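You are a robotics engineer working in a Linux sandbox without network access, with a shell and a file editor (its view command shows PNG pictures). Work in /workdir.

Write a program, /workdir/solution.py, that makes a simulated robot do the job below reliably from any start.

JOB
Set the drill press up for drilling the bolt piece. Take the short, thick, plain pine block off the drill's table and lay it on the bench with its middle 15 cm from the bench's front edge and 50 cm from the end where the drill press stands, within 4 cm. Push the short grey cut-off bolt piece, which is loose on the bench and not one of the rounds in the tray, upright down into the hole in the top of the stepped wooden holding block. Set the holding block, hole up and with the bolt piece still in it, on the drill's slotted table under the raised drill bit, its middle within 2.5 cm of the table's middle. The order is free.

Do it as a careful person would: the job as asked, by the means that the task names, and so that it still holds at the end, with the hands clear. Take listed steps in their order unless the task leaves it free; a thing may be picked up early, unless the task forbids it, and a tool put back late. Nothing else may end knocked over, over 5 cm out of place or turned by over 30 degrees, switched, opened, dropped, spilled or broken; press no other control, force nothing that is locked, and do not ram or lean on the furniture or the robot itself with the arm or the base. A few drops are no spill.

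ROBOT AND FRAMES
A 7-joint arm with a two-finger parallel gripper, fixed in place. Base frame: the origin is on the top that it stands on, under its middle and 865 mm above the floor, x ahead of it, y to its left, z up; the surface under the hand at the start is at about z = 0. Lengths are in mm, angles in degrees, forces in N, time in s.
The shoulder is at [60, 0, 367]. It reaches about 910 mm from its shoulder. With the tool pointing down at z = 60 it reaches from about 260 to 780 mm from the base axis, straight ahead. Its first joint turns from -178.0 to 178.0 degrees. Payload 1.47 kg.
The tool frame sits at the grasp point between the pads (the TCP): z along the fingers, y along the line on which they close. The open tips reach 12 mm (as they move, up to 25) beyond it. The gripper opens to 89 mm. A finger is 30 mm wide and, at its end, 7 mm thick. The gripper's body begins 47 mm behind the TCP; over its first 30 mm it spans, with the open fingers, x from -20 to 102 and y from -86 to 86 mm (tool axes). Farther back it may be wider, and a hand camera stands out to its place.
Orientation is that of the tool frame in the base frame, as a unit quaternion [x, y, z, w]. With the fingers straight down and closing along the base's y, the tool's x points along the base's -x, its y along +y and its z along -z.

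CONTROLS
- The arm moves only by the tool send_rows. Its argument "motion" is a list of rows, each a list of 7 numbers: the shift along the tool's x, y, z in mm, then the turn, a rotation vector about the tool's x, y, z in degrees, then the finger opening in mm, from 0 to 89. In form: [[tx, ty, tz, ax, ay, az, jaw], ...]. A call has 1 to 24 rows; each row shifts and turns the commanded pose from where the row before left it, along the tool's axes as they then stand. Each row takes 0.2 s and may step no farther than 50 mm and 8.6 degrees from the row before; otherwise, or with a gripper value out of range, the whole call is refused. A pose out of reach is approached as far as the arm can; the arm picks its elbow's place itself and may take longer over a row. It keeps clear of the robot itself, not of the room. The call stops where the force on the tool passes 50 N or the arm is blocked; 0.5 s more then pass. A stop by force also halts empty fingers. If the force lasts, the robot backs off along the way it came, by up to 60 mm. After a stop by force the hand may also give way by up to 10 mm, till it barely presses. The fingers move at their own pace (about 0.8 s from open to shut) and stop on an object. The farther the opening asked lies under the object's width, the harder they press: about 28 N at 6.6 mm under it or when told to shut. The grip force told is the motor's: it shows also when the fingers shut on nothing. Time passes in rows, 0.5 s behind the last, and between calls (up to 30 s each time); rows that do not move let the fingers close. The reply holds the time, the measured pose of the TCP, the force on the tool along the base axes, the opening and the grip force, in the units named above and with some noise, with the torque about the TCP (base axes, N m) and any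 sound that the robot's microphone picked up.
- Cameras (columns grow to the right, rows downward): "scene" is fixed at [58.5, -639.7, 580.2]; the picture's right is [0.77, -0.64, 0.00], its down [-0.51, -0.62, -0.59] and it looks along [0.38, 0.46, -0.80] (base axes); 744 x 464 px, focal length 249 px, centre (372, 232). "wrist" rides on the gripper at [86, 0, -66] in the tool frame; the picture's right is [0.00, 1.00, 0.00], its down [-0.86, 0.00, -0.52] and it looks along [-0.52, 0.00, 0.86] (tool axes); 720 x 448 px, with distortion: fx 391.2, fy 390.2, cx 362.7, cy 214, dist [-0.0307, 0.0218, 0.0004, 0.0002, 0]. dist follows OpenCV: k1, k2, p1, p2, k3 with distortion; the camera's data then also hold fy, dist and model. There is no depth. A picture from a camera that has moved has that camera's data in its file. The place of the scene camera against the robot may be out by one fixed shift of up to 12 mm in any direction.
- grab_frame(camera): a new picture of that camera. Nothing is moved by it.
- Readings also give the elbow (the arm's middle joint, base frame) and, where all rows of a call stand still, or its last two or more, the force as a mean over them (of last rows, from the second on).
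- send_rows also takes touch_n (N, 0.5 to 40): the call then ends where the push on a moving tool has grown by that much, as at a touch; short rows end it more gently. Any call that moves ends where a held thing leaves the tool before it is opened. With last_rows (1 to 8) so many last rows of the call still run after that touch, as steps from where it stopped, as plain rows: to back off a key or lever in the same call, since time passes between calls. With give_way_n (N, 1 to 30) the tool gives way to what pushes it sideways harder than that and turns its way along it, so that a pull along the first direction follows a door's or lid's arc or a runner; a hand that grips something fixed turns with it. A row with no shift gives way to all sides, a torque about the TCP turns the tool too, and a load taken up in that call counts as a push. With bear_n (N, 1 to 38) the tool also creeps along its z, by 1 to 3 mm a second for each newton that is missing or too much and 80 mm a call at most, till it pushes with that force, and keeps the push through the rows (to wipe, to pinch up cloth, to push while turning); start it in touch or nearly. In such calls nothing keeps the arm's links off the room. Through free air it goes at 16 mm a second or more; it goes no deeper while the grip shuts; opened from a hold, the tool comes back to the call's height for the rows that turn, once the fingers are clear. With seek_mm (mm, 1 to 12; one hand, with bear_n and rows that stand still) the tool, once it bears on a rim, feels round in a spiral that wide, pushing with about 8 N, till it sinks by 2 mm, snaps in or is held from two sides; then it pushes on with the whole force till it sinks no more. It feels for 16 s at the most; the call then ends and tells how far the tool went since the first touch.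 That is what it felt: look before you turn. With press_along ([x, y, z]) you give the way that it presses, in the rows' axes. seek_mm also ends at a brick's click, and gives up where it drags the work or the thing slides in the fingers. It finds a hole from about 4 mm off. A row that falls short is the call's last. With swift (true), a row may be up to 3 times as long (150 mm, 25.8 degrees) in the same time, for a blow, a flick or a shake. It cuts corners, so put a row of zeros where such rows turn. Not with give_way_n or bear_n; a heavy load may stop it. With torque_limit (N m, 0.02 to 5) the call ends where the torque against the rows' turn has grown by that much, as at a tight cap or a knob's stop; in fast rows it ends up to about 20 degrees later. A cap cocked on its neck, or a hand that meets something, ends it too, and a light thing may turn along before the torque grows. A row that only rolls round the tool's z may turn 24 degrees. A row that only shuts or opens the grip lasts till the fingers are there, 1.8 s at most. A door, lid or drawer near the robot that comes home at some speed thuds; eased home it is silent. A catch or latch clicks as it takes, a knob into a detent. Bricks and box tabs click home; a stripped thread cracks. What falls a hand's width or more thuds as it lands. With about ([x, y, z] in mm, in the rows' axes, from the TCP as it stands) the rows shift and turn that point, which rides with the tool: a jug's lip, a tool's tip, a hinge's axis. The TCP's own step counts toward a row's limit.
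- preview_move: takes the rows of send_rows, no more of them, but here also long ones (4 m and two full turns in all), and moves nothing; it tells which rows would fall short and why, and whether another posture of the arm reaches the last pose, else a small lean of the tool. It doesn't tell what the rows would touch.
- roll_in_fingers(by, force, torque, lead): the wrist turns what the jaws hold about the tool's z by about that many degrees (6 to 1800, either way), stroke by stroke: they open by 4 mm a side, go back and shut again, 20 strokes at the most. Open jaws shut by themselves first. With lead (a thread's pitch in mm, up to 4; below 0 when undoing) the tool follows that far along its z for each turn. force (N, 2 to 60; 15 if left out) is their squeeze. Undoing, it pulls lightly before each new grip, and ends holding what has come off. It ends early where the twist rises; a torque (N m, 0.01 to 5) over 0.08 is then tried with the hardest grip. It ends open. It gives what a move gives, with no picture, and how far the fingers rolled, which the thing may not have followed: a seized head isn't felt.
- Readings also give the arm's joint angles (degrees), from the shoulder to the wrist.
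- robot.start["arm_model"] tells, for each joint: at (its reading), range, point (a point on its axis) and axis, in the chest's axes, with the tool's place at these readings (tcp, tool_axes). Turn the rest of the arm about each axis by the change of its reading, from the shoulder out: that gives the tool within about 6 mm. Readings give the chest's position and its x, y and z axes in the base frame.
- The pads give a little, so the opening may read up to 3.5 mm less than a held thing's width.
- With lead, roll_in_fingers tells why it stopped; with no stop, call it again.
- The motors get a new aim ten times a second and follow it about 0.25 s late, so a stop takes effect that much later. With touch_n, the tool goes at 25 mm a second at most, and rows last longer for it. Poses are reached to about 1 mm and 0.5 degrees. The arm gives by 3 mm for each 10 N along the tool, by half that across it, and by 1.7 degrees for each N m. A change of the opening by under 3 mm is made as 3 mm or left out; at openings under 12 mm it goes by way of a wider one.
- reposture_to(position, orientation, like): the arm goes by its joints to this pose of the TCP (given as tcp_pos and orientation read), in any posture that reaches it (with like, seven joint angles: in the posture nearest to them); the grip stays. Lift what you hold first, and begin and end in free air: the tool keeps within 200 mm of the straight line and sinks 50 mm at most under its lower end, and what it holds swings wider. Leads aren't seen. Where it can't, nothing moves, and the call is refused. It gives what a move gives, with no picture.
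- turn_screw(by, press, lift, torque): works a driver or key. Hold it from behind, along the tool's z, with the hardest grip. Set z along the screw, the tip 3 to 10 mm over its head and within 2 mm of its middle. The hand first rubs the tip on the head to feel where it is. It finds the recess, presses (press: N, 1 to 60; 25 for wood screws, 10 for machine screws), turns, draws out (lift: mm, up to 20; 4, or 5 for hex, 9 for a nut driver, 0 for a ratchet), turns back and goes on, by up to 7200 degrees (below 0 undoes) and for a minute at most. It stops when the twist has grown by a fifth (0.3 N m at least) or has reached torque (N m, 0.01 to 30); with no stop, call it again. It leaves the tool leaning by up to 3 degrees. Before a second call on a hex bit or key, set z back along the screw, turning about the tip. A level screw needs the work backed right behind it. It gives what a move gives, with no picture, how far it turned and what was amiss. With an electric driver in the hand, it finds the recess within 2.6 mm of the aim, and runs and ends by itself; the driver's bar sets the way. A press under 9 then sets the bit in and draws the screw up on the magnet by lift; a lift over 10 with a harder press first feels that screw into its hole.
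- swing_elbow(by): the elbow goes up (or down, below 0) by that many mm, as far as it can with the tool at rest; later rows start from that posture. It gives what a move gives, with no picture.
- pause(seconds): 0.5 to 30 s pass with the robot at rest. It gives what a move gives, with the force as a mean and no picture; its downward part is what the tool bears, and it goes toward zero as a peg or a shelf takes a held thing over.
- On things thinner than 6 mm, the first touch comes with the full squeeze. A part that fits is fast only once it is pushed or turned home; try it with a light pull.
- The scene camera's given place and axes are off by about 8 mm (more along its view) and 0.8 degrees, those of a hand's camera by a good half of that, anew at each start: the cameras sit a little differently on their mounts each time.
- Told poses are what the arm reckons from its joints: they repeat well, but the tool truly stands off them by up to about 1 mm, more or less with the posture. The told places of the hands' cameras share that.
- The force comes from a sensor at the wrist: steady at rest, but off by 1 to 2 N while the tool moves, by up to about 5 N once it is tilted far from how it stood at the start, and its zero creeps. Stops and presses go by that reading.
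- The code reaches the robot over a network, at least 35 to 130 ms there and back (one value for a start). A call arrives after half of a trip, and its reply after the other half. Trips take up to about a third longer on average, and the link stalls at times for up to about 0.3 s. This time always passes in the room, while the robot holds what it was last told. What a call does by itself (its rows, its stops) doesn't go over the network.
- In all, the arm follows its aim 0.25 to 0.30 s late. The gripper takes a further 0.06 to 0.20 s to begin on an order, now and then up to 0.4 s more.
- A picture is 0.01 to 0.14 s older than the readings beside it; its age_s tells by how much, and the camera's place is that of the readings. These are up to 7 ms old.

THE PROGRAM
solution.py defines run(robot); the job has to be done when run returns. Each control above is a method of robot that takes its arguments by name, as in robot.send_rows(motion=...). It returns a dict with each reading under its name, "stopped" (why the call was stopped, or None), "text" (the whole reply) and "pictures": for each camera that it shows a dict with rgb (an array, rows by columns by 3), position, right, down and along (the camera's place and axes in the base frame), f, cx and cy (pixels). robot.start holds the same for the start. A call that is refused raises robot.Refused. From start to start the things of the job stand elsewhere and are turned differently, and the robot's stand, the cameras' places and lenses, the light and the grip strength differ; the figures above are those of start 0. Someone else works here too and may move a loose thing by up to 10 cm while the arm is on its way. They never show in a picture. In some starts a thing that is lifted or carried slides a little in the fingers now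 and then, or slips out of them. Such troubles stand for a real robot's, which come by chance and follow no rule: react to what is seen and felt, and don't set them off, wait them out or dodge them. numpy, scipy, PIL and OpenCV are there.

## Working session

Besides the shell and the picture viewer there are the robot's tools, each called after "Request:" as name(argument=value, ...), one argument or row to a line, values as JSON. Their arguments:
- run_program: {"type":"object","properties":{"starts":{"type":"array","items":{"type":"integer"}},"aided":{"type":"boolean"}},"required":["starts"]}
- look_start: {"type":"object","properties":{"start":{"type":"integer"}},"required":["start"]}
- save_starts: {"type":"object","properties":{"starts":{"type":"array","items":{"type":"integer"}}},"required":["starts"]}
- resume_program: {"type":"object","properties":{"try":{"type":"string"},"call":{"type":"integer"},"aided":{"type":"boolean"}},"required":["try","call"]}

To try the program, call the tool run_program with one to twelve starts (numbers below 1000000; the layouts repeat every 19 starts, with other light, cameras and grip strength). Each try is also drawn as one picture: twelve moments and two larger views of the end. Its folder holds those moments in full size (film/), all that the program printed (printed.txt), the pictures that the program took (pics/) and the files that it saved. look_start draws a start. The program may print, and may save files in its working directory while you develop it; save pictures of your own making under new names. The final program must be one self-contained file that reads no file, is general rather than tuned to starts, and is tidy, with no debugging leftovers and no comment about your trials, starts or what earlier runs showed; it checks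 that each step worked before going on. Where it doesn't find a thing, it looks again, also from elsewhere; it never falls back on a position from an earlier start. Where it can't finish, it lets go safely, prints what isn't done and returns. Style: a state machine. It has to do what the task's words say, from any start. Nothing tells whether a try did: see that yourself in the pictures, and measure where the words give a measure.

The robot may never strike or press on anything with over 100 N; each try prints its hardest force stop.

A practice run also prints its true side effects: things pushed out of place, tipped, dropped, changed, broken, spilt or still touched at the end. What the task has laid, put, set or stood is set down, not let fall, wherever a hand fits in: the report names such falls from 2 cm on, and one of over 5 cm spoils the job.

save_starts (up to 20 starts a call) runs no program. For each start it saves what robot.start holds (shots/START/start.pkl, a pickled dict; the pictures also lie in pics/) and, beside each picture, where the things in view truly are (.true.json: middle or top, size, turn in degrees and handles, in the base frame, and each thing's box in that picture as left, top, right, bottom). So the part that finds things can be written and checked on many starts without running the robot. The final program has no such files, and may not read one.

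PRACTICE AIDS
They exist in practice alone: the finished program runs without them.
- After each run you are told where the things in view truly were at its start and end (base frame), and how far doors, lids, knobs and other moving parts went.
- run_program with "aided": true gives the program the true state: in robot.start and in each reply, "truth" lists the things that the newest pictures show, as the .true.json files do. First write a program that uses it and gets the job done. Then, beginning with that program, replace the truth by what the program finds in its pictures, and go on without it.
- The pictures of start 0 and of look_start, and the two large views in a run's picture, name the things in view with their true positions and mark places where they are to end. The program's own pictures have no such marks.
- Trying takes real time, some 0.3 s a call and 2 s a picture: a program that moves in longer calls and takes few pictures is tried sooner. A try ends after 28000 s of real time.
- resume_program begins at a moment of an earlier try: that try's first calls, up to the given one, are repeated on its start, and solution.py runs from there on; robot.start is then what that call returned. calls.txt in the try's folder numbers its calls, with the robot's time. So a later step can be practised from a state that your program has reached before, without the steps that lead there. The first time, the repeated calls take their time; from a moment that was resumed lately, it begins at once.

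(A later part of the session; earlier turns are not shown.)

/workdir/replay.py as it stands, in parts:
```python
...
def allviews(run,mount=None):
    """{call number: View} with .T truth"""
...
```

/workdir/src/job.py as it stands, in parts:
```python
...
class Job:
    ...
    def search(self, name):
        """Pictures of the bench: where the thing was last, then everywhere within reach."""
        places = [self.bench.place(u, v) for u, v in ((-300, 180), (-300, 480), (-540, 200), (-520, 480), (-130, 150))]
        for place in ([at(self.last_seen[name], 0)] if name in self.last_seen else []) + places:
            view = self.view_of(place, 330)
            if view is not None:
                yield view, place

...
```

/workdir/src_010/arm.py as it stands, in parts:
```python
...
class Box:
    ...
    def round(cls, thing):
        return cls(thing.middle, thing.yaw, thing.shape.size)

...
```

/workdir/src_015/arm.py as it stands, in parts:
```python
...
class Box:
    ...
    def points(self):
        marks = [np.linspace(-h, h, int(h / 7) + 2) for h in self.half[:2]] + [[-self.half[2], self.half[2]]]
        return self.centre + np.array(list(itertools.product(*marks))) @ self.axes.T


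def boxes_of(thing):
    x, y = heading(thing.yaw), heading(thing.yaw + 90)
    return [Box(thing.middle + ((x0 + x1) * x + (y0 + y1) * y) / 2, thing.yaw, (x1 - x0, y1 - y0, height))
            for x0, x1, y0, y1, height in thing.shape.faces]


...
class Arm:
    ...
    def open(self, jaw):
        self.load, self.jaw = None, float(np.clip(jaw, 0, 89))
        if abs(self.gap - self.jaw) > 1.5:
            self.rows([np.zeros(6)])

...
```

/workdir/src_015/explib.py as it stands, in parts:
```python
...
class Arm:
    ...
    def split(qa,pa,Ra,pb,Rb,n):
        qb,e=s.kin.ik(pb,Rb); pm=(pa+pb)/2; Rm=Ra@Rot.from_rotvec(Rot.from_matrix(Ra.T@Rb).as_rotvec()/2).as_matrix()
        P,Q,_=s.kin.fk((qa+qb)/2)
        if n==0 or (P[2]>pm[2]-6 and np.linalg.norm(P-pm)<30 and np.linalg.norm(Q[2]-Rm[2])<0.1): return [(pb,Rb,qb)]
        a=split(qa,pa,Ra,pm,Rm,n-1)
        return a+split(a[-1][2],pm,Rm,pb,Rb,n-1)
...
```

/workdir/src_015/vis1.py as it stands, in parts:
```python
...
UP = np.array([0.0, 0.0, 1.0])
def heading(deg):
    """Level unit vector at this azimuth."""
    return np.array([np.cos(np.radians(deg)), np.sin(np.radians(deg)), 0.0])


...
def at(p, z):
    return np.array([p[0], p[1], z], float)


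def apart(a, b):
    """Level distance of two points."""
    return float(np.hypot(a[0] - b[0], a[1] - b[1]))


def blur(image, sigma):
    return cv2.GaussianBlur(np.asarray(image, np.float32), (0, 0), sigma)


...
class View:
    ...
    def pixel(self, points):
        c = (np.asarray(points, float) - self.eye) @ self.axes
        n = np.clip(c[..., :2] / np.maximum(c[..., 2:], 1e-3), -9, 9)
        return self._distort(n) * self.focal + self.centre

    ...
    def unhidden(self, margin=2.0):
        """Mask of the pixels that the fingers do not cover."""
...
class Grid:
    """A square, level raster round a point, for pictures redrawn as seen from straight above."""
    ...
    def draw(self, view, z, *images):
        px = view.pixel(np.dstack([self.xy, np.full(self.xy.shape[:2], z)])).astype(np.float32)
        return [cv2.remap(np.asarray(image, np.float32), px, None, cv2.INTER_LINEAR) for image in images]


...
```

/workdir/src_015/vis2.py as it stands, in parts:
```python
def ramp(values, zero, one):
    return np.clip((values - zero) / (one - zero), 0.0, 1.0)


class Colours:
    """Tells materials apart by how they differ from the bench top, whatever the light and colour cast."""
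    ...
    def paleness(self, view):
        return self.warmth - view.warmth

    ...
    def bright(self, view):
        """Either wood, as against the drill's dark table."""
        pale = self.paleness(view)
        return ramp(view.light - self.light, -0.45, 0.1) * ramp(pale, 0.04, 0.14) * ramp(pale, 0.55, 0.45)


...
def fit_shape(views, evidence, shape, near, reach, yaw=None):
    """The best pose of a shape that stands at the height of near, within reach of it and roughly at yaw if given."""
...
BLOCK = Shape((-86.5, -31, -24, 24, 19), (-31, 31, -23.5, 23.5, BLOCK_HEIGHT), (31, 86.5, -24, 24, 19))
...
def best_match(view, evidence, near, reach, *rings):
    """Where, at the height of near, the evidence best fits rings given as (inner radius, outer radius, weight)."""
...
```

Request:
run_program(
  starts=[50,51,52,53,54,55,56,57],
  aided=true,
)

```text
start 50: the program ran to its end; ended at 868 s after 703 calls; force stops 0; side effects: none; picture: runs/017_start50/film.png
truly, at the start (base frame, mm): pine packer middle [693.0, -367.0, 151.0], turned -45.0 degrees; holding block bore top [317.0, -414.0, 23.0], turned -45.0 degrees; split holding block middle [313.0, -410.0, 23.0], turned -45.0 degrees; top of the drill table top [707.0, -353.0, 135.0], turned -45.0 degrees; quill lock lever middle [646.0, -348.0, 407.0], turned to 90.0 degrees (shut 0.0, open 90.0); rusty screw clamp middle [323.0, -108.0, 12.0], turned -45.0 degrees; start button middle [662.0, -394.0, 424.0], slid to -0.0 (shut 0.0, open 4.0); clamp pad middle [305.0, -142.0, 12.0], slid to 0.0 (shut -34.0, open 58.0); clamp screw middle [372.0, -209.0, 13.0], turned to -0.0 degrees (shut -6120.0, open 10440.0); steel round middle [507.0, -97.0, 9.0], turned 70.0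 degrees; speed dial middle [671.0, -413.0, 454.0], turned to -0.0 degrees (shut 0.0, open 220.0); chuck collar middle [716.0, -360.0, 350.0], turned to -0.0 degrees (shut 0.0, open 360.0); chuck sleeve middle [716.0, -360.0, 326.0], turned to 0.0 degrees (shut -290.0, open 700.0); steel round middle [537.0, -86.0, 9.0], turned 30.0 degrees; brass round middle [555.0, -112.0, 9.0], turned 115.0 degrees; thread tap middle [332.0, 57.0, 9.0], turned 35.0 degrees
truly, at the end (base frame, mm): pine packer middle [199.0, -266.0, 16.0], turned -135.0 degrees; holding block bore top [702.0, -352.0, 157.0], turned -44.0 degrees; split holding block middle [698.0, -347.0, 158.0], turned -44.0 degrees; top of the drill table top [707.0, -353.0, 135.0], turned -45.0 degrees; quill lock lever middle [646.0, -348.0, 407.0], turned to 90.0 degrees (shut 0.0, open 90.0); 9.5 mm drill bit middle [716.0, -360.0, 260.0], turned -45.0 degrees; start button middle [662.0, -394.0, 424.0], slid to -0.0 (shut 0.0, open 4.0); chuck sleeve middle [716.0, -360.0, 326.0], turned to 0.0 degrees (shut -290.0, open 700.0); stop button middle [691.0, -419.0, 424.0], slid to -0.0 (shut 0.0, open 4.0); chuck collar middle [716.0, -360.0, 350.0], turned to -0.0 degrees (shut 0.0, open 360.0); speed dial middle [671.0, -413.0, 454.0], turned to -0.0 degrees (shut 0.0, open 220.0); drill table middle [723.0, -333.0, 125.0], turned to -0.0 degrees (shut 0.0, open 60.0); right bench drawer middle [340.0, -339.0, -122.0], slid to 0.0 (shut 0.0, open 340.0); table collar middle [800.0, -261.0, 108.0], slid to -0.2 (shut 0.0, open 130.0)
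truly, parts that move: quill lock lever turns from 0 (shut) to 90 (open) degrees: 90 at the start, 90 to 90 on the way, 90 at the end; start button slides from 0 (shut) to 4 (open) mm: -0 at the start, -0 to -0 on the way, -0 at the end; clamp pad slides from -34 (shut) to 58 (open) mm: 0 at the start, 0 to 0 on the way, 0 at the end; clamp screw turns from -6120 (shut) to 10440 (open) degrees: -0 at the start, -0 to -0 on the way, -0 at the end; speed dial turns from 0 (shut) to 220 (open) degrees: -0 at the start, -0 to -0 on the way, -0 at the end; chuck collar turns from 0 (shut) to 360 (open) degrees: -0 at the start, -0 to -0 on the way, -0 at the end; chuck sleeve turns from -290 (shut) to 700 (open) degrees: 0 at the start, 0 to 0 on the way, 0 at the end; stop button slides from 0 (shut) to 4 (open) mm: -0 at the start, -0 to -0 on the way, -0 at the end
insert_bolt: the bolt piece slipped out of the fingers
pick_up: the bolt piece slipped out of the fingers
put_down: the pine block slipped out of the fingers
set_on_table: the holding block slipped out of the fingers
pick_up: the holding block slipped out of the fingers
set_on_table: the holding block slipped out of the fingers
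find_block: the bolt piece does not show upright in the hole
find_bolt: the bolt piece is not to be seen
find_bolt: the bolt piece is not to be seen
find_bolt: the bolt piece is not to be seen
find_bolt: the bolt piece is not to be seen
find_bolt: the bolt piece is not to be seen
find_bolt: the bolt piece is not to be seen
find_bolt: the bolt piece is not to be seen
find_bolt: the bolt piece is not to be seen
find_bolt: the bolt piece is not to be seen
find_bolt: the bolt piece is not to be seen
Not done: the bolt piece is not in the holding block's hole; the holding block does not stand on the middle of the drill's table

start 51: the program ran to its end; ended at 363 s after 275 calls; force stops 0; side effects: pine packer tipped; pine packer was dropped, not set down; jig was dropped, not set down; picture: runs/017_start51/film.png
truly, at the start (base frame, mm): pine packer middle [764.0, -367.0, 151.0], turned -45.0 degrees; cut-off bolt piece middle [518.0, -423.0, 14.0], turned -128.0 degrees; holding block bore top [393.0, -392.0, 23.0], turned -45.0 degrees; split holding block middle [390.0, -387.0, 23.0], turned -45.0 degrees; top of the drill table top [778.0, -353.0, 135.0], turned -45.0 degrees
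truly, at the end (base frame, mm): pine packer middle [271.0, -261.0, 16.0], turned 45.0 degrees; workbench top [184.0, 240.0, 0.0], turned -45.0 degrees; holding block bore top [778.0, -357.0, 158.0], turned -44.0 degrees; split holding block middle [774.0, -353.0, 158.0], turned -44.0 degrees; top of the drill table top [778.0, -353.0, 135.0], turned -45.0 degrees; clamp screw middle [443.0, -209.0, 13.0], turned to -0.0 degrees (shut -6120.0, open 10440.0); clamp pad middle [376.0, -142.0, 12.0], slid to 0.0 (shut -34.0, open 58.0); rusty screw clamp middle [394.0, -108.0, 12.0], turned -45.0 degrees; steel round middle [578.0, -97.0, 9.0], turned 70.0 degrees; steel round middle [608.0, -86.0, 9.0], turned 30.0 degrees; stock tray middle [629.0, -120.0, 8.0], turned -45.0 degrees; thread tap middle [403.0, 57.0, 9.0], turned 35.0 degrees; vice screw middle [248.0, 63.0, 43.0], turned to -0.0 degrees (shut -4200.0, open 3540.0); right bench drawer middle [411.0, -339.0, -122.0], slid to 0.0 (shut 0.0, open 340.0); dip pot middle [587.0, 64.0, 25.0], turned -45.0 degrees; quill lock lever middle [716.0, -348.0, 407.0], turned to 90.0 degrees (shut 0.0, open 90.0)
truly, parts that move: quill lock lever turns from 0 (shut) to 90 (open) degrees: 90 at the start, 90 to 90 on the way, 90 at the end; start button slides from 0 (shut) to 4 (open) mm: -0 at the start, -0 to -0 on the way, -0 at the end; speed dial turns from 0 (shut) to 220 (open) degrees: -0 at the start, -0 to -0 on the way, -0 at the end; stop button slides from 0 (shut) to 4 (open) mm: -0 at the start, -0 to -0 on the way, -0 at the end; chuck collar turns from 0 (shut) to 360 (open) degrees: -0 at the start, -0 to -0 on the way, -0 at the end; clamp screw turns from -6120 (shut) to 10440 (open) degrees: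 -0 at the start, -0 to -0 on the way, -0 at the end; chuck sleeve turns from -290 (shut) to 700 (open) degrees: 0 at the start, 0 to 0 on the way, 0 at the end; clamp pad slides from -34 (shut) to 58 (open) mm: 0 at the start, 0 to 0 on the way, 0 at the end
pick_up: the bolt piece slipped out of the fingers
put_down: the pine block slipped out of the fingers
set_on_table: the holding block slipped out of the fingers
The drill press is set up.

start 52: the program ran to its end; ended at 614 s after 468 calls; force stops 0; side effects: none; picture: runs/017_start52/film.png
truly, at the start (base frame, mm): pine packer middle [799.0, -403.0, 151.0], turned -45.0 degrees; workbench top [219.0, 205.0, 0.0], turned -45.0 degrees; cut-off bolt piece middle [642.0, -317.0, 14.0], turned 169.0 degrees; holding block bore top [416.0, -459.0, 23.0], turned -45.0 degrees; split holding block middle [413.0, -455.0, 23.0], turned -45.0 degrees; top of the drill table top [813.0, -389.0, 135.0], turned -45.0 degrees; clamp pad middle [411.0, -178.0, 12.0], slid to 0.0 (shut -34.0, open 58.0); clamp screw middle [478.0, -244.0, 13.0], turned to -0.0 degrees (shut -6120.0, open 10440.0); rusty screw clamp middle [429.0, -143.0, 12.0], turned -45.0 degrees; vice screw middle [283.0, 28.0, 43.0], turned to -0.0 degrees (shut -4200.0, open 3540.0)
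truly, at the end (base frame, mm): pine packer middle [306.0, -303.0, 16.0], turned 45.0 degrees; workbench top [219.0, 205.0, 0.0], turned -45.0 degrees; holding block bore top [813.0, -394.0, 158.0], turned -44.0 degrees; split holding block middle [810.0, -390.0, 158.0], turned -44.0 degrees; top of the drill table top [813.0, -389.0, 135.0], turned -45.0 degrees; clamp pad middle [411.0, -178.0, 12.0], slid to 0.0 (shut -34.0, open 58.0); clamp screw middle [478.0, -244.0, 13.0], turned to -0.0 degrees (shut -6120.0, open 10440.0); rusty screw clamp middle [429.0, -143.0, 12.0], turned -45.0 degrees; steel round middle [613.0, -133.0, 9.0], turned 70.0 degrees; vice screw middle [283.0, 28.0, 43.0], turned to -0.0 degrees (shut -4200.0, open 3540.0); thread tap middle [438.0, 22.0, 9.0], turned 35.0 degrees; steel round middle [643.0, -122.0, 9.0], turned 30.0 degrees; brass round middle [661.0, -148.0, 9.0], turned 115.0 degrees; stock tray middle [665.0, -156.0, 8.0], turned -45.0 degrees; aluminium round middle [679.0, -208.0, 9.0], turned 57.0 degrees; right bench drawer middle [446.0, -374.0, -122.0], slid to 0.0 (shut 0.0, open 340.0)
truly, parts that move: clamp pad slides from -34 (shut) to 58 (open) mm: 0 at the start, 0 to 0 on the way, 0 at the end; clamp screw turns from -6120 (shut) to 10440 (open) degrees: -0 at the start, -0 to -0 on the way, -0 at the end; vice screw turns from -4200 (shut) to 3540 (open) degrees: -0 at the start, -0 to -0 on the way, -0 at the end; quill lock lever turns from 0 (shut) to 90 (open) degrees: 90 at the start, 90 to 90 on the way, 90 at the end; start button slides from 0 (shut) to 4 (open) mm: -0 at the start, -0 to -0 on the way, -0 at the end; speed dial turns from 0 (shut) to 220 (open) degrees: -0 at the start, -0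 to -0 on the way, -0 at the end; stop button slides from 0 (shut) to 4 (open) mm: -0 at the start, -0 to -0 on the way, -0 at the end; work lamp button slides from 0 (shut) to 3 (open) mm: -0 at the start, -0 to -0 on the way, -0 at the end
pick_up: the bolt piece slipped out of the fingers
insert_bolt: the bolt piece slipped out of the fingers
put_down: the bolt piece slipped out of the fingers
put_down: the bolt piece slipped out of the fingers
pick_up: the pine block has moved
put_down: the pine block slipped out of the fingers
pick_up: the pine block is no longer where it was
pick_up: the pine block slipped out of the fingers
set_on_table: the holding block slipped out of the fingers
pick_up: the holding block slipped out of the fingers
The drill press is set up.

start 53: the program ran to its end; ended at 892 s after 740 calls; force stops 0; side effects: pine packer tipped; pine packer on the floor; pine packer was dropped, not set down; picture: runs/017_start53/film.png
truly, at the start (base frame, mm): pine packer middle [900.0, 230.0, 151.0], turned 0.0 degrees; cut-off bolt piece middle [633.0, 11.0, 14.0], turned -37.0 degrees; holding block bore top [790.0, -65.0, 23.0], turned 0.0 degrees; split holding block middle [785.0, -64.0, 23.0], turned 0.0 degrees; top of the drill table top [900.0, 250.0, 135.0], turned 0.0 degrees
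truly, at the end (base frame, mm): cut-off bolt piece middle [791.0, -67.0, 36.0], turned 171.0 degrees; holding block bore top [790.0, -67.0, 23.0], turned -1.0 degrees; split holding block middle [785.0, -66.0, 23.0], turned -1.0 degrees; top of the drill table top [900.0, 250.0, 135.0], turned 0.0 degrees; 9.5 mm drill bit middle [911.0, 252.0, 260.0], turned 0.0 degrees; drill table middle [897.0, 276.0, 126.0], turned to 0.0 degrees (shut 0.0, open 60.0); aluminium round middle [677.0, 283.0, 9.0], turned 102.0 degrees; clamp screw middle [561.0, 115.0, 13.0], turned to -0.0 degrees (shut -6120.0, open 10440.0); aluminium round middle [684.0, 329.0, 9.0], turned -170.0 degrees; stock tray middle [630.0, 310.0, 8.0], turned 0.0 degrees; brass round middle [622.0, 313.0, 9.0], turned 160.0 degrees; brass round middle [651.0, 336.0, 9.0], turned 82.0 degrees; steel round middle [577.0, 290.0, 9.0], turned 115.0 degrees; steel round middle [591.0, 319.0, 9.0], turned 75.0 degrees; table collar middle [900.0, 381.0, 108.0], slid to -0.0 (shut 0.0, open 130.0); clamp pad middle [466.0, 115.0, 12.0], slid to 0.0 (shut -34.0, open 58.0)
truly, parts that move: clamp pad slides from -34 (shut) to 58 (open) mm: 0 at the start, 0 to 0 on the way, 0 at the end; clamp screw turns from -6120 (shut) to 10440 (open) degrees: -0 at the start, -0 to -0 on the way, -0 at the end; drill table turns from 0 (shut) to 60 (open) degrees: 0 at the start, 0 to 0 on the way, 0 at the end; table collar slides from 0 (shut) to 130 (open) mm: -0 at the start, -0 to -0 on the way, -0 at the end; chuck collar turns from 0 (shut) to 360 (open) degrees: -0 at the start, -0 to -0 on the way, -0 at the end; chuck sleeve turns from -290 (shut) to 700 (open) degrees: 0 at the start, 0 to 0 on the way,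 0 at the end; right bench drawer slides from 0 (shut) to 340 (open) mm: 0 at the start, 0 to 0 on the way, 0 at the end; vice screw turns from -4200 (shut) to 3540 (open) degrees: -0 at the start, -0 to -0 on the way, -0 at the end
pick_up: the bolt piece slipped out of the fingers
put_down: the pine block slipped out of the fingers
find_pine: the pine block is not to be seen
find_pine: the pine block is not to be seen
find_pine: the pine block is not to be seen
find_pine: the pine block is not to be seen
find_pine: the pine block is not to be seen
find_pine: the pine block is not to be seen
find_pine: the pine block is not to be seen
find_pine: the pine block is not to be seen
find_pine: the pine block is not to be seen
find_pine: the pine block is not to be seen
find_pine: the pine block is not to be seen
find_pine: the pine block is not to be seen
find_pine: the pine block is not to be seen
Not done: the pine block does not lie at its place on the bench; the holding block does not stand on the middle of the drill's table

start 54: the program ran to its end; ended at 485 s after 336 calls; force stops 0; side effects: pine packer tipped; pine packer was dropped, not set down; picture: runs/017_start54/film.png
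truly, at the start (base frame, mm): pine packer middle [900.0, 230.0, 151.0], turned 0.0 degrees; cut-off bolt piece middle [615.0, -15.0, 14.0], turned -129.0 degrees; holding block bore top [715.0, -90.0, 23.0], turned 0.0 degrees; split holding block middle [710.0, -89.0, 23.0], turned 0.0 degrees; top of the drill table top [900.0, 250.0, 135.0], turned 0.0 degrees; work lamp button middle [430.0, 680.0, 285.0], slid to -0.0 (shut 0.0, open 3.0); 12 mm drill bit middle [436.0, 510.0, 84.0], turned 120.0 degrees; 10 mm drill bit middle [402.0, 510.0, 75.0], turned 40.0 degrees; 8 mm drill bit middle [334.0, 510.0, 67.0], turned -40.0 degrees; 7 mm drill bit middle [300.0, 510.0, 63.0], turned -80.0 degrees; 6 mm drill bit middle [266.0, 510.0, 55.0], turned -120.0 degrees; centre punch middle [350.0, 360.0, 4.0], turned 90.0 degrees; thread tap middle [345.0, 275.0, 9.0], turned 80.0 degrees; dip pot middle [470.0, 410.0, 25.0], turned 0.0 degrees; aluminium flat bar middle [240.0, 320.0, 5.0], turned 20.0 degrees; drill bit stand middle [300.0, 510.0, 17.0], turned 0.0 degrees
truly, at the end (base frame, mm): pine packer middle [920.0, 19.0, 16.0], turned 142.0 degrees; holding block bore top [648.0, -63.0, 23.0], turned -5.0 degrees; split holding block middle [642.0, -62.0, 23.0], turned -5.0 degrees; top of the drill table top [900.0, 250.0, 135.0], turned 0.0 degrees; quill lock lever middle [853.0, 210.0, 407.0], turned to 90.0 degrees (shut 0.0, open 90.0); chuck sleeve middle [911.0, 252.0, 326.0], turned to 0.0 degrees (shut -290.0, open 700.0); chuck collar middle [911.0, 252.0, 350.0], turned to -0.0 degrees (shut 0.0, open 360.0); drill table middle [897.0, 276.0, 126.0], turned to 0.0 degrees (shut 0.0, open 60.0); quill middle [911.0, 252.0, 427.0],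 slid to -36.0 (shut -36.0, open 14.0); clamp screw middle [562.0, 117.0, 13.0], turned to 6.8 degrees (shut -6120.0, open 10440.0); right bench drawer middle [630.0, 1.0, -122.0], slid to 0.0 (shut 0.0, open 340.0); feed handle middle [993.0, 292.0, 433.0], turned to -121.3 degrees (shut -122.0, open 48.0)
truly, parts that move: work lamp button slides from 0 (shut) to 3 (open) mm: -0 at the start, -0 to -0 on the way, -0 at the end; quill lock lever turns from 0 (shut) to 90 (open) degrees: 90 at the start, 90 to 90 on the way, 90 at the end; clamp screw turns from -6120 (shut) to 10440 (open) degrees: -0 at the start, -0 to 6.8 on the way, 6.8 at the end; clamp pad slides from -34 (shut) to 58 (open) mm: 0 at the start, 0 to 0 on the way, 0 at the end; chuck collar turns from 0 (shut) to 360 (open) degrees: -0 at the start, -0 to -0 on the way, -0 at the end; chuck sleeve turns from -290 (shut) to 700 (open) degrees: 0 at the start, 0 to 0 on the way, 0 at the end; quill slides from -36 (shut) to 14 (open) mm: -36 at the start, -36 to -36 on the way, -36 at the end; feed handle turns from -122 (shut) to 48 (open) degrees: -121.3 at the start, -121.3 to -121.3 on the way, -121.3 at the end
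insert_bolt: the bolt piece slipped out of the fingers
put_down: the pine block slipped out of the fingers
find_pine: there is no room for a grip
find_pine: there is no room for a grip
find_pine: there is no room for a grip
find_pine: there is no room for a grip
find_pine: there is no room for a grip
find_pine: there is no room for a grip
find_pine: there is no room for a grip
find_pine: there is no room for a grip
find_pine: there is no room for a grip
find_pine: there is no room for a grip
find_pine: there is no room for a grip
find_pine: there is no room for a grip
Not done: the pine block does not lie at its place on the bench; the holding block does not stand on the middle of the drill's table

start 55: the program ran to its end; ended at 462 s after 361 calls; force stops 0; side effects: pine packer tipped; picture: runs/017_start55/film.png
truly, at the start (base frame, mm): pine packer middle [693.0, -368.0, 151.0], turned -45.0 degrees; cut-off bolt piece middle [467.0, -340.0, 14.0], turned -18.0 degrees; holding block bore top [434.0, -434.0, 23.0], turned -45.0 degrees; split holding block middle [431.0, -430.0, 23.0], turned -45.0 degrees; top of the drill table top [707.0, -354.0, 135.0], turned -45.0 degrees
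truly, at the end (base frame, mm): 
truly, parts that move: quill lock lever turns from 0 (shut) to 90 (open) degrees: 90 at the start, 90 to 90 on the way, 90 at the end; quill slides from -36 (shut) to 14 (open) mm: -36 at the start, -36 to -36 on the way, -36 at the end; chuck collar turns from 0 (shut) to 360 (open) degrees: -0 at the start, -0 to -0 on the way, -0 at the end; chuck sleeve turns from -290 (shut) to 700 (open) degrees: 0 at the start, 0 to 0 on the way, 0 at the end; clamp screw turns from -6120 (shut) to 10440 (open) degrees: -0 at the start, -4.6 to -0 on the way, -4.6 at the end; clamp pad slides from -34 (shut) to 58 (open) mm: 0 at the start, 0 to 0 on the way, -0 at the end; work lamp button slides from 0 (shut) to 3 (open) mm: -0 at the start, -0 to -0 on the way, -0 at the end; drill table turns from 0 (shut) to 60 (open) degrees: 0 at the start, 0 to 0 on the way, 0 at the end
insert_bolt: the bolt piece slipped out of the fingers
pick_up: the bolt piece is no longer where it was
put_down: the pine block slipped out of the fingers
pick_up: the pine block has moved
set_on_table: the holding block slipped out of the fingers
The drill press is set up.

start 56: the program ran to its end; ended at 453 s after 328 calls; force stops 0; side effects: none; picture: runs/017_start56/film.png
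truly, at the start (base frame, mm): pine packer middle [658.0, -332.0, 151.0], turned -45.0 degrees; cut-off bolt piece middle [404.0, -341.0, 14.0], turned 165.0 degrees; holding block bore top [287.0, -405.0, 23.0], turned -45.0 degrees; split holding block middle [283.0, -401.0, 23.0], turned -45.0 degrees; top of the drill table top [672.0, -318.0, 135.0], turned -45.0 degrees; quill lock lever middle [610.0, -313.0, 407.0], turned to 90.0 degrees (shut 0.0, open 90.0); quill middle [681.0, -324.0, 427.0], slid to -36.0 (shut -36.0, open 14.0); chuck collar middle [681.0, -324.0, 350.0], turned to -0.0 degrees (shut 0.0, open 360.0); chuck sleeve middle [681.0, -324.0, 326.0], turned to 0.0 degrees (shut -290.0, open 700.0); 9.5 mm drill bit middle [681.0, -324.0, 260.0], turned -45.0 degrees; drill table middle [688.0, -298.0, 126.0], turned to 0.0 degrees (shut 0.0, open 60.0); clamp screw middle [337.0, -174.0, 13.0], turned to -0.0 degrees (shut -6120.0, open 10440.0); aluminium round middle [537.0, -137.0, 9.0], turned 57.0 degrees; table collar middle [764.0, -225.0, 108.0], slid to -0.0 (shut 0.0, open 130.0); brass round middle [519.0, -77.0, 9.0], turned 115.0 degrees; steel round middle [472.0, -62.0, 9.0], turned 70.0 degrees
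truly, at the end (base frame, mm): pine packer middle [163.0, -232.0, 16.0], turned -135.0 degrees; holding block bore top [673.0, -322.0, 157.0], turned -44.0 degrees; split holding block middle [669.0, -318.0, 158.0], turned -44.0 degrees; top of the drill table top [672.0, -318.0, 135.0], turned -45.0 degrees; clamp screw middle [337.0, -174.0, 13.0], turned to 0.0 degrees (shut -6120.0, open 10440.0); clamp pad middle [270.0, -107.0, 12.0], slid to 0.0 (shut -34.0, open 58.0); rusty screw clamp middle [288.0, -73.0, 12.0], turned -45.0 degrees; steel round middle [472.0, -62.0, 9.0], turned 70.0 degrees; aluminium round middle [537.0, -137.0, 9.0], turned 57.0 degrees; brass round middle [519.0, -77.0, 9.0], turned 115.0 degrees; steel round middle [502.0, -51.0, 9.0], turned 30.0 degrees; stock tray middle [523.0, -85.0, 8.0], turned -45.0 degrees; brass round middle [557.0, -81.0, 9.0], turned 37.0 degrees; right bench drawer middle [305.0, -303.0, -122.0], slid to 0.0 (shut 0.0, open 340.0); aluminium round middle [575.0, -109.0, 9.0], turned 145.0 degrees; quill lock lever middle [610.0, -313.0, 407.0], turned to 90.0 degrees (shut 0.0, open 90.0)
truly, parts that move: quill lock lever turns from 0 (shut) to 90 (open) degrees: 90 at the start, 90 to 90 on the way, 90 at the end; quill slides from -36 (shut) to 14 (open) mm: -36 at the start, -36 to -36 on the way, -36 at the end; chuck collar turns from 0 (shut) to 360 (open) degrees: -0 at the start, -0 to -0 on the way, -0 at the end; chuck sleeve turns from -290 (shut) to 700 (open) degrees: 0 at the start, 0 to 0 on the way, -0 at the end; drill table turns from 0 (shut) to 60 (open) degrees: 0 at the start, 0 to 0 on the way, -0 at the end; clamp screw turns from -6120 (shut) to 10440 (open) degrees: -0 at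 the start, -0 to -0 on the way, 0 at the end; table collar slides from 0 (shut) to 130 (open) mm: -0 at the start, -0 to -0 on the way, -0 at the end; work lamp button slides from 0 (shut) to 3 (open) mm: -0 at the start, -0 to -0 on the way, -0 at the end
insert_bolt: the bolt piece slipped out of the fingers
put_down: the pine block slipped out of the fingers
set_on_table: the holding block slipped out of the fingers
The drill press is set up.

start 57: the program ran to its end; ended at 1315 s after 1012 calls; force stops 1, the hardest at 50 N; side effects: jig tipped; jig was dropped, not set down; split holding block was let fall 15 cm into its place; picture: runs/017_start57/film.png
truly, at the start (base frame, mm): pine packer middle [728.0, -403.0, 151.0], turned -45.0 degrees; workbench top [148.0, 205.0, 0.0], turned -45.0 degrees; cut-off bolt piece middle [544.0, -384.0, 14.0], turned -86.0 degrees; holding block bore top [444.0, -434.0, 23.0], turned -45.0 degrees; split holding block middle [441.0, -430.0, 23.0], turned -45.0 degrees; top of the drill table top [743.0, -389.0, 135.0], turned -45.0 degrees; quill lock lever middle [681.0, -384.0, 407.0], turned to 90.0 degrees (shut 0.0, open 90.0); 12 mm drill bit middle [598.0, 123.0, 84.0], turned 75.0 degrees; rusty screw clamp middle [358.0, -143.0, 12.0], turned -45.0 degrees; steel round middle [542.0, -132.0, 9.0], turned 70.0 degrees; dip pot middle [552.0, 29.0, 25.0], turned -45.0 degrees; start button middle [697.0, -430.0, 424.0], slid to -0.0 (shut 0.0, open 4.0); steel round middle [572.0, -122.0, 9.0], turned 30.0 degrees; 10 mm drill bit middle [574.0, 147.0, 75.0], turned -5.0 degrees; brass round middle [590.0, -148.0, 9.0], turned 115.0 degrees; thread tap middle [368.0, 22.0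, 9.0], turned 35.0 degrees
truly, at the end (base frame, mm): pine packer middle [235.0, -302.0, 16.0], turned -136.0 degrees; workbench top [148.0, 205.0, 0.0], turned -45.0 degrees; cut-off bolt piece middle [569.0, -514.0, 5.0], turned -56.0 degrees; holding block bore top [540.0, -547.0, 25.0], turned -28.0 degrees; split holding block middle [536.0, -543.0, 25.0], turned -28.0 degrees; top of the drill table top [743.0, -389.0, 135.0], turned -45.0 degrees; drill table middle [759.0, -369.0, 126.0], turned to 0.0 degrees (shut 0.0, open 60.0); aluminium round middle [608.0, -208.0, 9.0], turned 57.0 degrees; aluminium round middle [646.0, -180.0, 9.0], turned 145.0 degrees; brass round middle [628.0, -152.0, 9.0], turned 37.0 degrees; 9.5 mm drill bit middle [751.0, -395.0, 260.0], turned -45.0 degrees; stock tray middle [594.0, -155.0, 8.0], turned -45.0 degrees; table collar middle [835.0, -296.0, 108.0], slid to -0.0 (shut 0.0, open 130.0); chuck sleeve middle [751.0, -395.0, 326.0], turned to 0.0 degrees (shut -290.0, open 700.0); chuck collar middle [751.0, -395.0, 350.0], turned to -0.0 degrees (shut 0.0, open 360.0); quill lock lever middle [681.0, -384.0, 407.0], turned to 90.0 degrees (shut 0.0, open 90.0)
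truly, parts that move: quill lock lever turns from 0 (shut) to 90 (open) degrees: 90 at the start, 90 to 90 on the way, 90 at the end; start button slides from 0 (shut) to 4 (open) mm: -0 at the start, -0 to -0 on the way, -0 at the end; speed dial turns from 0 (shut) to 220 (open) degrees: -0 at the start, -0 to -0 on the way, -0 at the end; stop button slides from 0 (shut) to 4 (open) mm: -0 at the start, -0 to -0 on the way, -0 at the end; chuck collar turns from 0 (shut) to 360 (open) degrees: -0 at the start, -0 to -0 on the way, -0 at the end; chuck sleeve turns from -290 (shut) to 700 (open) degrees: 0 at the start, 0 to 0 on the way, 0 at the end; clamp screw turns from -6120 (shut) to 10440 (open) degrees: -0 at the start, -0 to -0 on the way, -0 at the end; work lamp button slides from 0 (shut) to 3 (open) mm: -0 at the start, -0 to -0 on the way, -0 at the end
insert_bolt: the bolt piece slipped out of the fingers
put_down: the pine block slipped out of the fingers
pick_up: the pine block has moved
set_on_table: the holding block slipped out of the fingers
find_block: the holding block is not to be seen
find_block: the holding block is not to be seen
find_block: the holding block is not to be seen
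find_block: the holding block is not to be seen
find_block: the arm met something on its way
find_block: the holding block is not to be seen
find_block: the holding block is not to be seen
find_block: the holding block is not to be seen
find_block: the holding block is not to be seen
find_block: the holding block is not to be seen
find_block: the holding block is not to be seen
find_block: the holding block is not to be seen
find_block: the holding block is not to be seen
Not done: the holding block does not stand on the middle of the drill's table
```

```bash
cd /workdir
cat > drops.py <<'E'
import sys,glob,re
for d in sorted(glob.glob(f'runs/{sys.argv[1]}*')):
    L=open(d+'/trace.txt').read().splitlines()
    for i,l in enumerate(L):
        if l.startswith('!!') and 'slipped' in l:
            k='cut' if 'bolt p' in l else 'pin' if 'pine' in l else 'spl'
            p=re.search(r' t\d+ (\[.*?\] az\S+ l\S+)',L[i-1]); nx=next((m.group(1) for x in L[i:] if ' PIC ' in x for m in [re.search(k+r' (\[.*?\] y\S+ t\S+)',x)] if m),None)
            if k!='cut' or len(sys.argv)>2: print(d[9:],L[i-1].split()[0],k,re.sub(' +',' ',f'{p and p.group(1)} -> {nx}'))
E
python drops.py 017; grep -B3 "met something" runs/017_start57/trace.txt | cut -c1-210; grep -B12 "does not show" runs/017_start50/trace.txt | grep -E "PIC|note" | cut -c1-170
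```

```text
start50 251 pin [-447.6 174.5 156.9] az-135 l57 -> [-429. 158.6 16. ] y-148 t0
start50 322 spl [-255.6 203.8 136.2] az-46 l57 -> [-253.8 180.5 23. ] y-47 t0
start50 345 spl [-275.7 182.1 59.7] az-48 l57 -> [-255.9 179.8 23. ] y-47 t0
start50 370 spl [-160. 377.4 198.9] az-45 l57 -> [-143.2 293.4 23. ] y-43 t0
start51 123 pin [-187.4 397.1 193.9] az-56 l57 -> [-220.4 288.9 16. ] y-121 t180
start51 197 spl [-159.5 339.8 199.5] az-45 l57 -> [-148.1 278.2 23. ] y-67 t0
start52 266 pin [-183.4 487.5 197.1] az-36 l66 -> [-223.6 634.2 16. ] y67 t0
start52 324 pin [-234.6 630.1 32. ] az-23 l45 -> [-225. 634.2 16. ] y67 t0
start52 391 spl [-250.7 206.2 142.5] az-46 l57 -> [-236.3 198.6 23. ] y-37 t0
start52 411 spl [-259.2 196.9 85.4] az-38 l57 -> [-235.6 205. 23. ] y-44 t0
start53 186 pin [-131.1 277.1 168. ] az12 l57 -> None
start54 220 pin [-100.7 326.5 175.2] az0 l57 -> [-58. 220. 16.] y142 t180
start55 216 pin [-195. 392.9 191.8] az-58 l57 -> [-384.4 256.3 25. ] y23 t165
start55 305 spl [-158.6 445.4 175.4] az-45 l57 -> None
start56 188 pin [-159.7 422.9 199.2] az-47 l57 -> [-137.2 432.1 151. ] y-30 t0
start56 262 spl [-193.6 260.4 175.6] az-45 l57 -> [-191. 260.9 23. ] y-44 t0
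start57 192 pin [-280.1 226.3 124.2] az-10 l57 -> [-273.7 348.3 23. ] y-114 t90
start57 323 spl [-159.1 343. 198.6] az-45 l57 -> [-116. 193.4 25. ] y-28 t90
573 repo 0  t748 [-198.6  619.6  217.6] az-17 l42 F [-0.3 -0.4  1.9] g 88.8 0.0 [-12  42  -4  96  -4   1   8] 
574 repo 0  t749 [-192.9  716.   216.6] az-11 l42 F [-0.8  0.1  1.2] g 88.8 0.1 [-7 53 -3 76  0 10  3] 
575 repo 0  t750 [-169.1  718.   215.2] az-11 l42 F [-2.   0.9  1.6] g 88.8 0.1 [-8 58 -2 67  0 13  2] the force on the tool passed its limit at 50 N (the readings are from 
!! find_block: the arm met something on its way
426 PIC  pin [-499.   149.1   16. ] y-135 t0 cut [-83.8 445.7 171. ] y-8 t0 spl [-90.2 446.4 158. ] y-44 t0
432 PIC  pin [-499.   149.1   16. ] y-135 t0 cut [-83.8 445.7 171. ] y-8 t0 spl [-90.2 446.4 158. ] y-44 t0
436 PIC  pin [-499.   149.1   16. ] y-135 t0 spl [-90.2 446.4 158. ] y-44 t0
439 PIC  pin [-499.   149.1   16. ] y-135 t0 spl [-90.2 446.4 158. ] y-44 t0
   note holding block [-48.6 461.4   0. ] y-45.0 s0.47 [173.   48.   46.5]
```

```bash
cd /workdir && cat > t23.py <<'E'
from replay import *
import glob
for d in sorted(glob.glob('runs/01[347]*')):
    run=d[5:]; V=allviews(run); vs=list(V.values()); C=Colours(vs[:9])
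    on=[n for n,v in V.items() if 'split holding block' in v.T and v.T['split holding block']['centre'][2]>150]
    if len(on)<2: continue
    a,b=on[:2]; t=at(V[a].T['split holding block']['centre'],135); tab=at(V[a].T['top of the drill table']['top'],135) if 'top of the drill table' in V[a].T else t
    f=fit_shape([V[a],V[b]],C.bright,BLOCK,tab,100)
    px=V[a].pixel(t+46*UP+12*heading(f.yaw+120)).astype(int); v=V[a]
    print(run,a,b,'%.2f'%f.score,(f.middle-t)[:2],'%.2f %.2f'%tuple(fit_shape([V[n]],C.bright,BLOCK,tab,40).score for n in(a,b)),'pale %.2f light %.2f'%(blur(C.paleness(v),2)[px[1],px[0]],blur(v.light,2)[px[1],px[0]]-C.light))
    if run=='017_start50':
        ims=[]
        for n in (a,b):
            v=V[n]; im=v.picture['rgb'][...,::-1].copy()
            for p in v.pixel(np.concatenate([x.points() for x in boxes_of(f)])): cv2.circle(im,tuple(p.astype(int)),1,(0,0,255),-1)
            ims.append(np.hstack([im[60:360,200:520],cv2.cvtColor(np.uint8(255*C.bright(v)),cv2.COLOR_GRAY2BGR)[60:360,200:520]]))
        cv2.imwrite('v/a.png',np.hstack(ims))
E
python t23.py
```

```text
013_start0 156 163 0.57 [-2.8  0.4] 0.61 0.68 pale 0.48 light 0.42
013_start1 154 161 0.66 [ 1.4 -1. ] 0.69 0.67 pale 0.44 light 0.46
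013_start10 150 156 0.69 [1.4 1. ] 0.72 0.71 pale 0.39 light 0.49
013_start9 149 156 0.70 [0.6 1. ] 0.75 0.69 pale 0.46 light 0.42
014_start12 165 171 0.62 [ 1. -1.] 0.67 0.65 pale 0.42 light 0.44
014_start13 160 166 0.66 [-1.  -1.4] 0.72 0.68 pale 0.43 light 0.42
014_start14 154 161 0.55 [-1.4 -2.4] 0.59 0.59 pale 0.47 light 0.46
014_start17 197 203 0.63 [ 0.6 -1.4] 0.68 0.65 pale 0.50 light 0.61
014_start30 247 253 0.63 [ 0.6 -0.4] 0.69 0.66 pale 0.44 light 0.48
014_start37 203 209 0.71 [ 0.4 -0.6] 0.77 0.72 pale 0.41 light 0.41
014_start41 152 159 0.66 [ 0.6 -2. ] 0.71 0.69 pale 0.39 light 0.39
014_start45 176 182 0.63 [0.6 0. ] 0.70 0.67 pale 0.44 light 0.55
017_start50 426 432 0.43 [-73.4  68. ] 0.54 0.55 pale 0.53 light 0.65
017_start51 259 266 0.60 [1.  0.6] 0.64 0.61 pale 0.51 light 0.65
017_start52 451 458 0.65 [0.4 0.4] 0.68 0.69 pale 0.48 light 0.60
017_start56 311 317 0.62 [1.6 0.6] 0.69 0.64 pale 0.47 light 0.57
```

View /workdir/v/a.png

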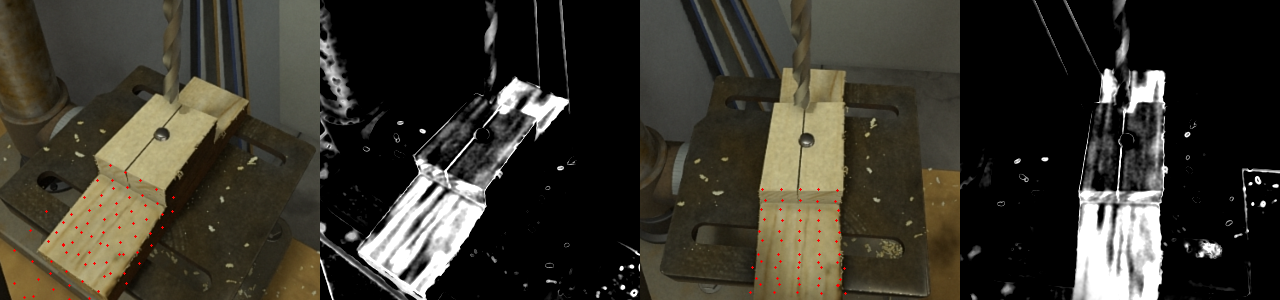

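```bash
cd /workdir; cat > t24.py <<'E'
from replay import *
import glob,os
def pc(a): return '%.2f-%.2f'%(min(a),max(a)) if len(a) else '   --    '
for d in sorted(glob.glob('runs/009*')+glob.glob('runs/01[0-47]*')):
    run=d[5:]
    try: V=allviews(run)
    except Exception: continue
    vs=list(V.values()); C=Colours(vs[:9]); S=collections.defaultdict(list)
    for n,v in V.items():
        P=C.paleness(v); U=v.unhidden(3)
        def val(pts,I=P):
            px=v.pixel(np.array(pts)).round().astype(int)
            if (px<0).any() or (px>=(720,448)).any() or not U[px[:,1],px[:,0]].all() or np.linalg.norm(pts[0]-v.eye)>380: return []
            return [np.median(I[px[:,1],px[:,0]])]
        b=v.T.get('split holding block'); c=v.T.get('cut-off bolt piece'); p=v.T.get('pine packer')
        if b and b.get('tilt',0)<3 and b['centre'][2] in(23,158,157):
            k='T' if b['centre'][2]>150 else 'B'; m=np.array(b['centre'])+23*UP; x,y=heading(b['yaw']),heading(b['yaw']+90)
            if np.abs(v.pixel(m)-(360,224)).max()<130:
                S['top'+k]+=val([m+i*x+j*y for i in(-20,-12,18,24) for j in(-15,-8,8,15)]); S['wing'+k]+=val([m-27*UP+i*x+j*y for i in(-75,-60,70,80) for j in(-15,-8,8,15)])
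                if c and abs(c['centre'][2]-m[2]+10)<2 and apart(c['centre'],m)<9: S['bolt'+k]+=val([c['centre']+12.5*UP+2*heading(a) for a in range(0,360,30)])
        if p and p.get('tilt',0)<3 and p['centre'][2] in(16,151) and np.abs(v.pixel(p['centre'])-(360,224)).max()<130:
            x,y=heading(p['yaw']),heading(p['yaw']+90); S['pine'+'BT'[p['centre'][2]>100]]+=val([p['centre']+16*UP+i*x+j*y for i in(-25,0,25) for j in range(-18,19,4)])
    print(run.replace('start',''),'W%.2f'%C.warmth,' '.join(k+' '+pc(S[k]) for k in('topB','topT','boltB','boltT','pineB','pineT')))
E
python t24.py
```

```text
009_11 W0.91 topB 0.41-0.44 topT    --     boltB    --     boltT    --     pineB    --     pineT 0.29-0.29
009_15 W0.83 topB 0.37-0.49 topT 0.52-0.52 boltB 0.67-0.71 boltT 0.63-0.63 pineB 0.22-0.22 pineT 0.24-0.26
009_18 W0.85 topB 0.42-0.42 topT    --     boltB 0.68-0.68 boltT    --     pineB    --     pineT 0.25-0.27
009_2 W0.93 topB 0.43-0.45 topT 0.48-0.48 boltB 0.67-0.72 boltT 0.63-0.63 pineB 0.23-0.23 pineT 0.26-0.27
010_11 W0.92 topB 0.41-0.43 topT    --     boltB    --     boltT    --     pineB    --     pineT 0.27-0.27
010_18 W0.85 topB 0.40-0.44 topT    --     boltB 0.67-0.69 boltT    --     pineB 0.21-0.21 pineT 0.23-0.26
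010_3 W0.83 topB 0.35-0.45 topT 0.49-0.49 boltB 0.70-0.72 boltT 0.73-0.74 pineB 0.20-0.23 pineT 0.25-0.27
010_4 W0.92 topB 0.38-0.45 topT 0.47-0.47 boltB 0.68-0.69 boltT 0.62-0.64 pineB 0.20-0.22 pineT 0.26-0.29
010_8 W0.85 topB 0.36-0.43 topT 0.48-0.49 boltB 0.62-0.71 boltT 0.64-0.65 pineB 0.21-0.21 pineT 0.26-0.28
011_11 W0.91 topB 0.35-0.42 topT    --     boltB 0.74-0.74 boltT    --     pineB 0.19-0.27 pineT 0.27-0.28
011_18 W0.85 topB 0.23-0.47 topT 0.51-0.51 boltB 0.53-0.71 boltT 0.59-0.67 pineB 0.16-0.25 pineT 0.22-0.26
012_16 W1.01 topB 0.37-0.45 topT 0.49-0.50 boltB 0.62-0.71 boltT 0.62-0.66 pineB 0.13-0.23 pineT 0.26-0.27
012_6 W0.88 topB 0.39-0.44 topT 0.46-0.47 boltB 0.71-0.73 boltT 0.68-0.70 pineB 0.15-0.24 pineT 0.25-0.27
012_7 W0.78 topB 0.37-0.43 topT    --     boltB 0.56-0.56 boltT    --     pineB    --     pineT 0.20-0.24
013_0 W0.80 topB 0.37-0.46 topT 0.47-0.48 boltB 0.50-0.55 boltT 0.48-0.62 pineB 0.22-0.23 pineT 0.22-0.25
013_1 W0.86 topB 0.36-0.43 topT 0.46-0.49 boltB 0.68-0.72 boltT 0.66-0.67 pineB 0.22-0.23 pineT 0.24-0.27
013_10 W0.85 topB 0.36-0.41 topT 0.45-0.45 boltB 0.67-0.70 boltT 0.60-0.61 pineB 0.21-0.21 pineT 0.23-0.25
013_9 W0.81 topB 0.35-0.42 topT 0.43-0.44 boltB 0.64-0.69 boltT 0.61-0.64 pineB 0.23-0.23 pineT 0.24-0.26
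014_12 W0.82 topB 0.37-0.45 topT 0.46-0.48 boltB 0.68-0.73 boltT 0.64-0.66 pineB 0.23-0.25 pineT 0.24-0.26
014_13 W0.82 topB 0.38-0.44 topT 0.46-0.50 boltB 0.65-0.71 boltT 0.59-0.63 pineB 0.22-0.22 pineT 0.25-0.26
014_14 W1.01 topB 0.39-0.45 topT 0.50-0.52 boltB 0.62-0.67 boltT 0.49-0.50 pineB 0.23-0.23 pineT 0.27-0.29
014_17 W0.83 topB 0.42-0.46 topT 0.49-0.49 boltB 0.62-0.75 boltT 0.61-0.62 pineB 0.24-0.24 pineT 0.25-0.26
014_30 W0.90 topB 0.37-0.43 topT 0.48-0.48 boltB 0.67-0.72 boltT 0.65-0.65 pineB 0.22-0.23 pineT 0.25-0.27
014_37 W0.73 topB 0.35-0.43 topT 0.45-0.46 boltB 0.67-0.72 boltT 0.64-0.67 pineB 0.23-0.26 pineT 0.23-0.24
014_41 W0.84 topB 0.35-0.44 topT 0.47-0.48 boltB 0.68-0.72 boltT 0.65-0.68 pineB 0.21-0.22 pineT 0.24-0.26
014_45 W0.86 topB 0.41-0.48 topT 0.48-0.49 boltB 0.67-0.70 boltT 0.63-0.66 pineB 0.21-0.22 pineT 0.24-0.26
017_50 W0.89 topB 0.41-0.53 topT 0.53-0.54 boltB 0.67-0.74 boltT 0.70-0.71 pineB 0.22-0.27 pineT 0.28-0.29
017_51 W0.86 topB 0.36-0.49 topT 0.51-0.52 boltB 0.65-0.69 boltT 0.61-0.63 pineB    --     pineT 0.26-0.27
017_52 W0.82 topB 0.35-0.46 topT 0.49-0.50 boltB 0.65-0.69 boltT 0.59-0.60 pineB 0.02-0.22 pineT 0.23-0.26
017_53 W0.96 topB 0.41-0.44 topT    --     boltB 0.73-0.73 boltT    --     pineB    --     pineT 0.23-0.27
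017_54 W0.91 topB 0.35-0.42 topT    --     boltB 0.65-0.72 boltT    --     pineB    --     pineT 0.25-0.26
017_55 W0.84 topB 0.40-0.46 topT    --     boltB 0.71-0.71 boltT    --     pineB    --     pineT 0.23-0.25
017_56 W0.89 topB 0.38-0.47 topT 0.49-0.50 boltB 0.69-0.74 boltT 0.68-0.70 pineB 0.23-0.23 pineT 0.25-0.28
017_57 W0.84 topB 0.33-0.45 topT    --     boltB 0.67-0.69 boltT    --     pineB 0.20-0.25 pineT 0.22-0.23
```

```bash
cd /workdir; cat > t25.py <<'E'
from replay import *
import glob,os
R=[]
for d in sorted(glob.glob('runs/009*')+glob.glob('runs/01[0-47]*')):
    run=d[5:]; V=allviews(run); vs=list(V.values()); C=Colours(vs[:9]); cnt=collections.Counter()
    for n,v in list(V.items())[9:]:
        b=v.T.get('split holding block'); c=v.T.get('cut-off bolt piece')
        if not b or b.get('tilt',0)>3 or b['centre'][2] not in(23,157,158) or v.gap<80: continue
        m=np.array(b['centre'])+25.6*UP
        if np.abs(v.pixel(m)-(360,224)).max()>90 or not 200<np.linalg.norm(m-v.eye)<340 or (c is None and m[2]>100): continue
        inn=bool(c and abs(c['centre'][2]-m[2]+12.6)<2 and apart(c['centre'],m)<9); cnt[inn,m[2]>100]+=1
        if cnt[inn,m[2]>100]>3: continue
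        P=C.paleness(v); a=best_match(v,ramp(P,.45,.62),m,10,(0,3,1))[1]
        w=np.median(Grid(m,16,1.).draw(v,m[2],P)[0])
        r=best_match(v,ramp(P-w,.03,.15),m,10,(0,3,1))[1]
        R.append((inn,m[2]>100,a,r,run,n))
for inn in(0,1):
  for T in(0,1):
    X=[r for r in R if r[:2]==(inn,T)]
    if X:
      for k in(2,3): s=sorted(X,key=lambda r:r[k],reverse=not inn); print('in' if inn else 'empty','BT'[T],len(X),['abs','rel'][k-2],[(round(r[k],2),r[4],r[5]) for r in s[:4]],'median %.2f'%np.median([r[k] for r in X]))
E
python t25.py
```

```text
empty B 46 abs [(0.99, '017_start55', 66), (0.98, '017_start55', 63), (0.6, '017_start50', 30), (0.53, '017_start53', 54)] median 0.35
empty B 46 rel [(1.0, '017_start55', 66), (1.0, '017_start55', 63), (0.78, '017_start53', 54), (0.75, '017_start50', 30)] median 0.65
in B 55 abs [(0.9, '011_start18', 164), (0.92, '014_start17', 163), (0.94, '017_start57', 200), (0.96, '017_start53', 158)] median 0.98
in B 55 rel [(0.93, '011_start18', 164), (0.96, '014_start17', 163), (0.98, '017_start51', 217), (0.99, '012_start16', 323)] median 1.00
in T 38 abs [(0.89, '014_start17', 197), (0.9, '014_start17', 203), (0.94, '011_start18', 227), (0.94, '014_start41', 152)] median 0.97
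in T 38 rel [(0.81, '011_start18', 227), (0.82, '014_start17', 197), (0.84, '014_start17', 203), (0.85, '017_start51', 259)] median 0.96
```

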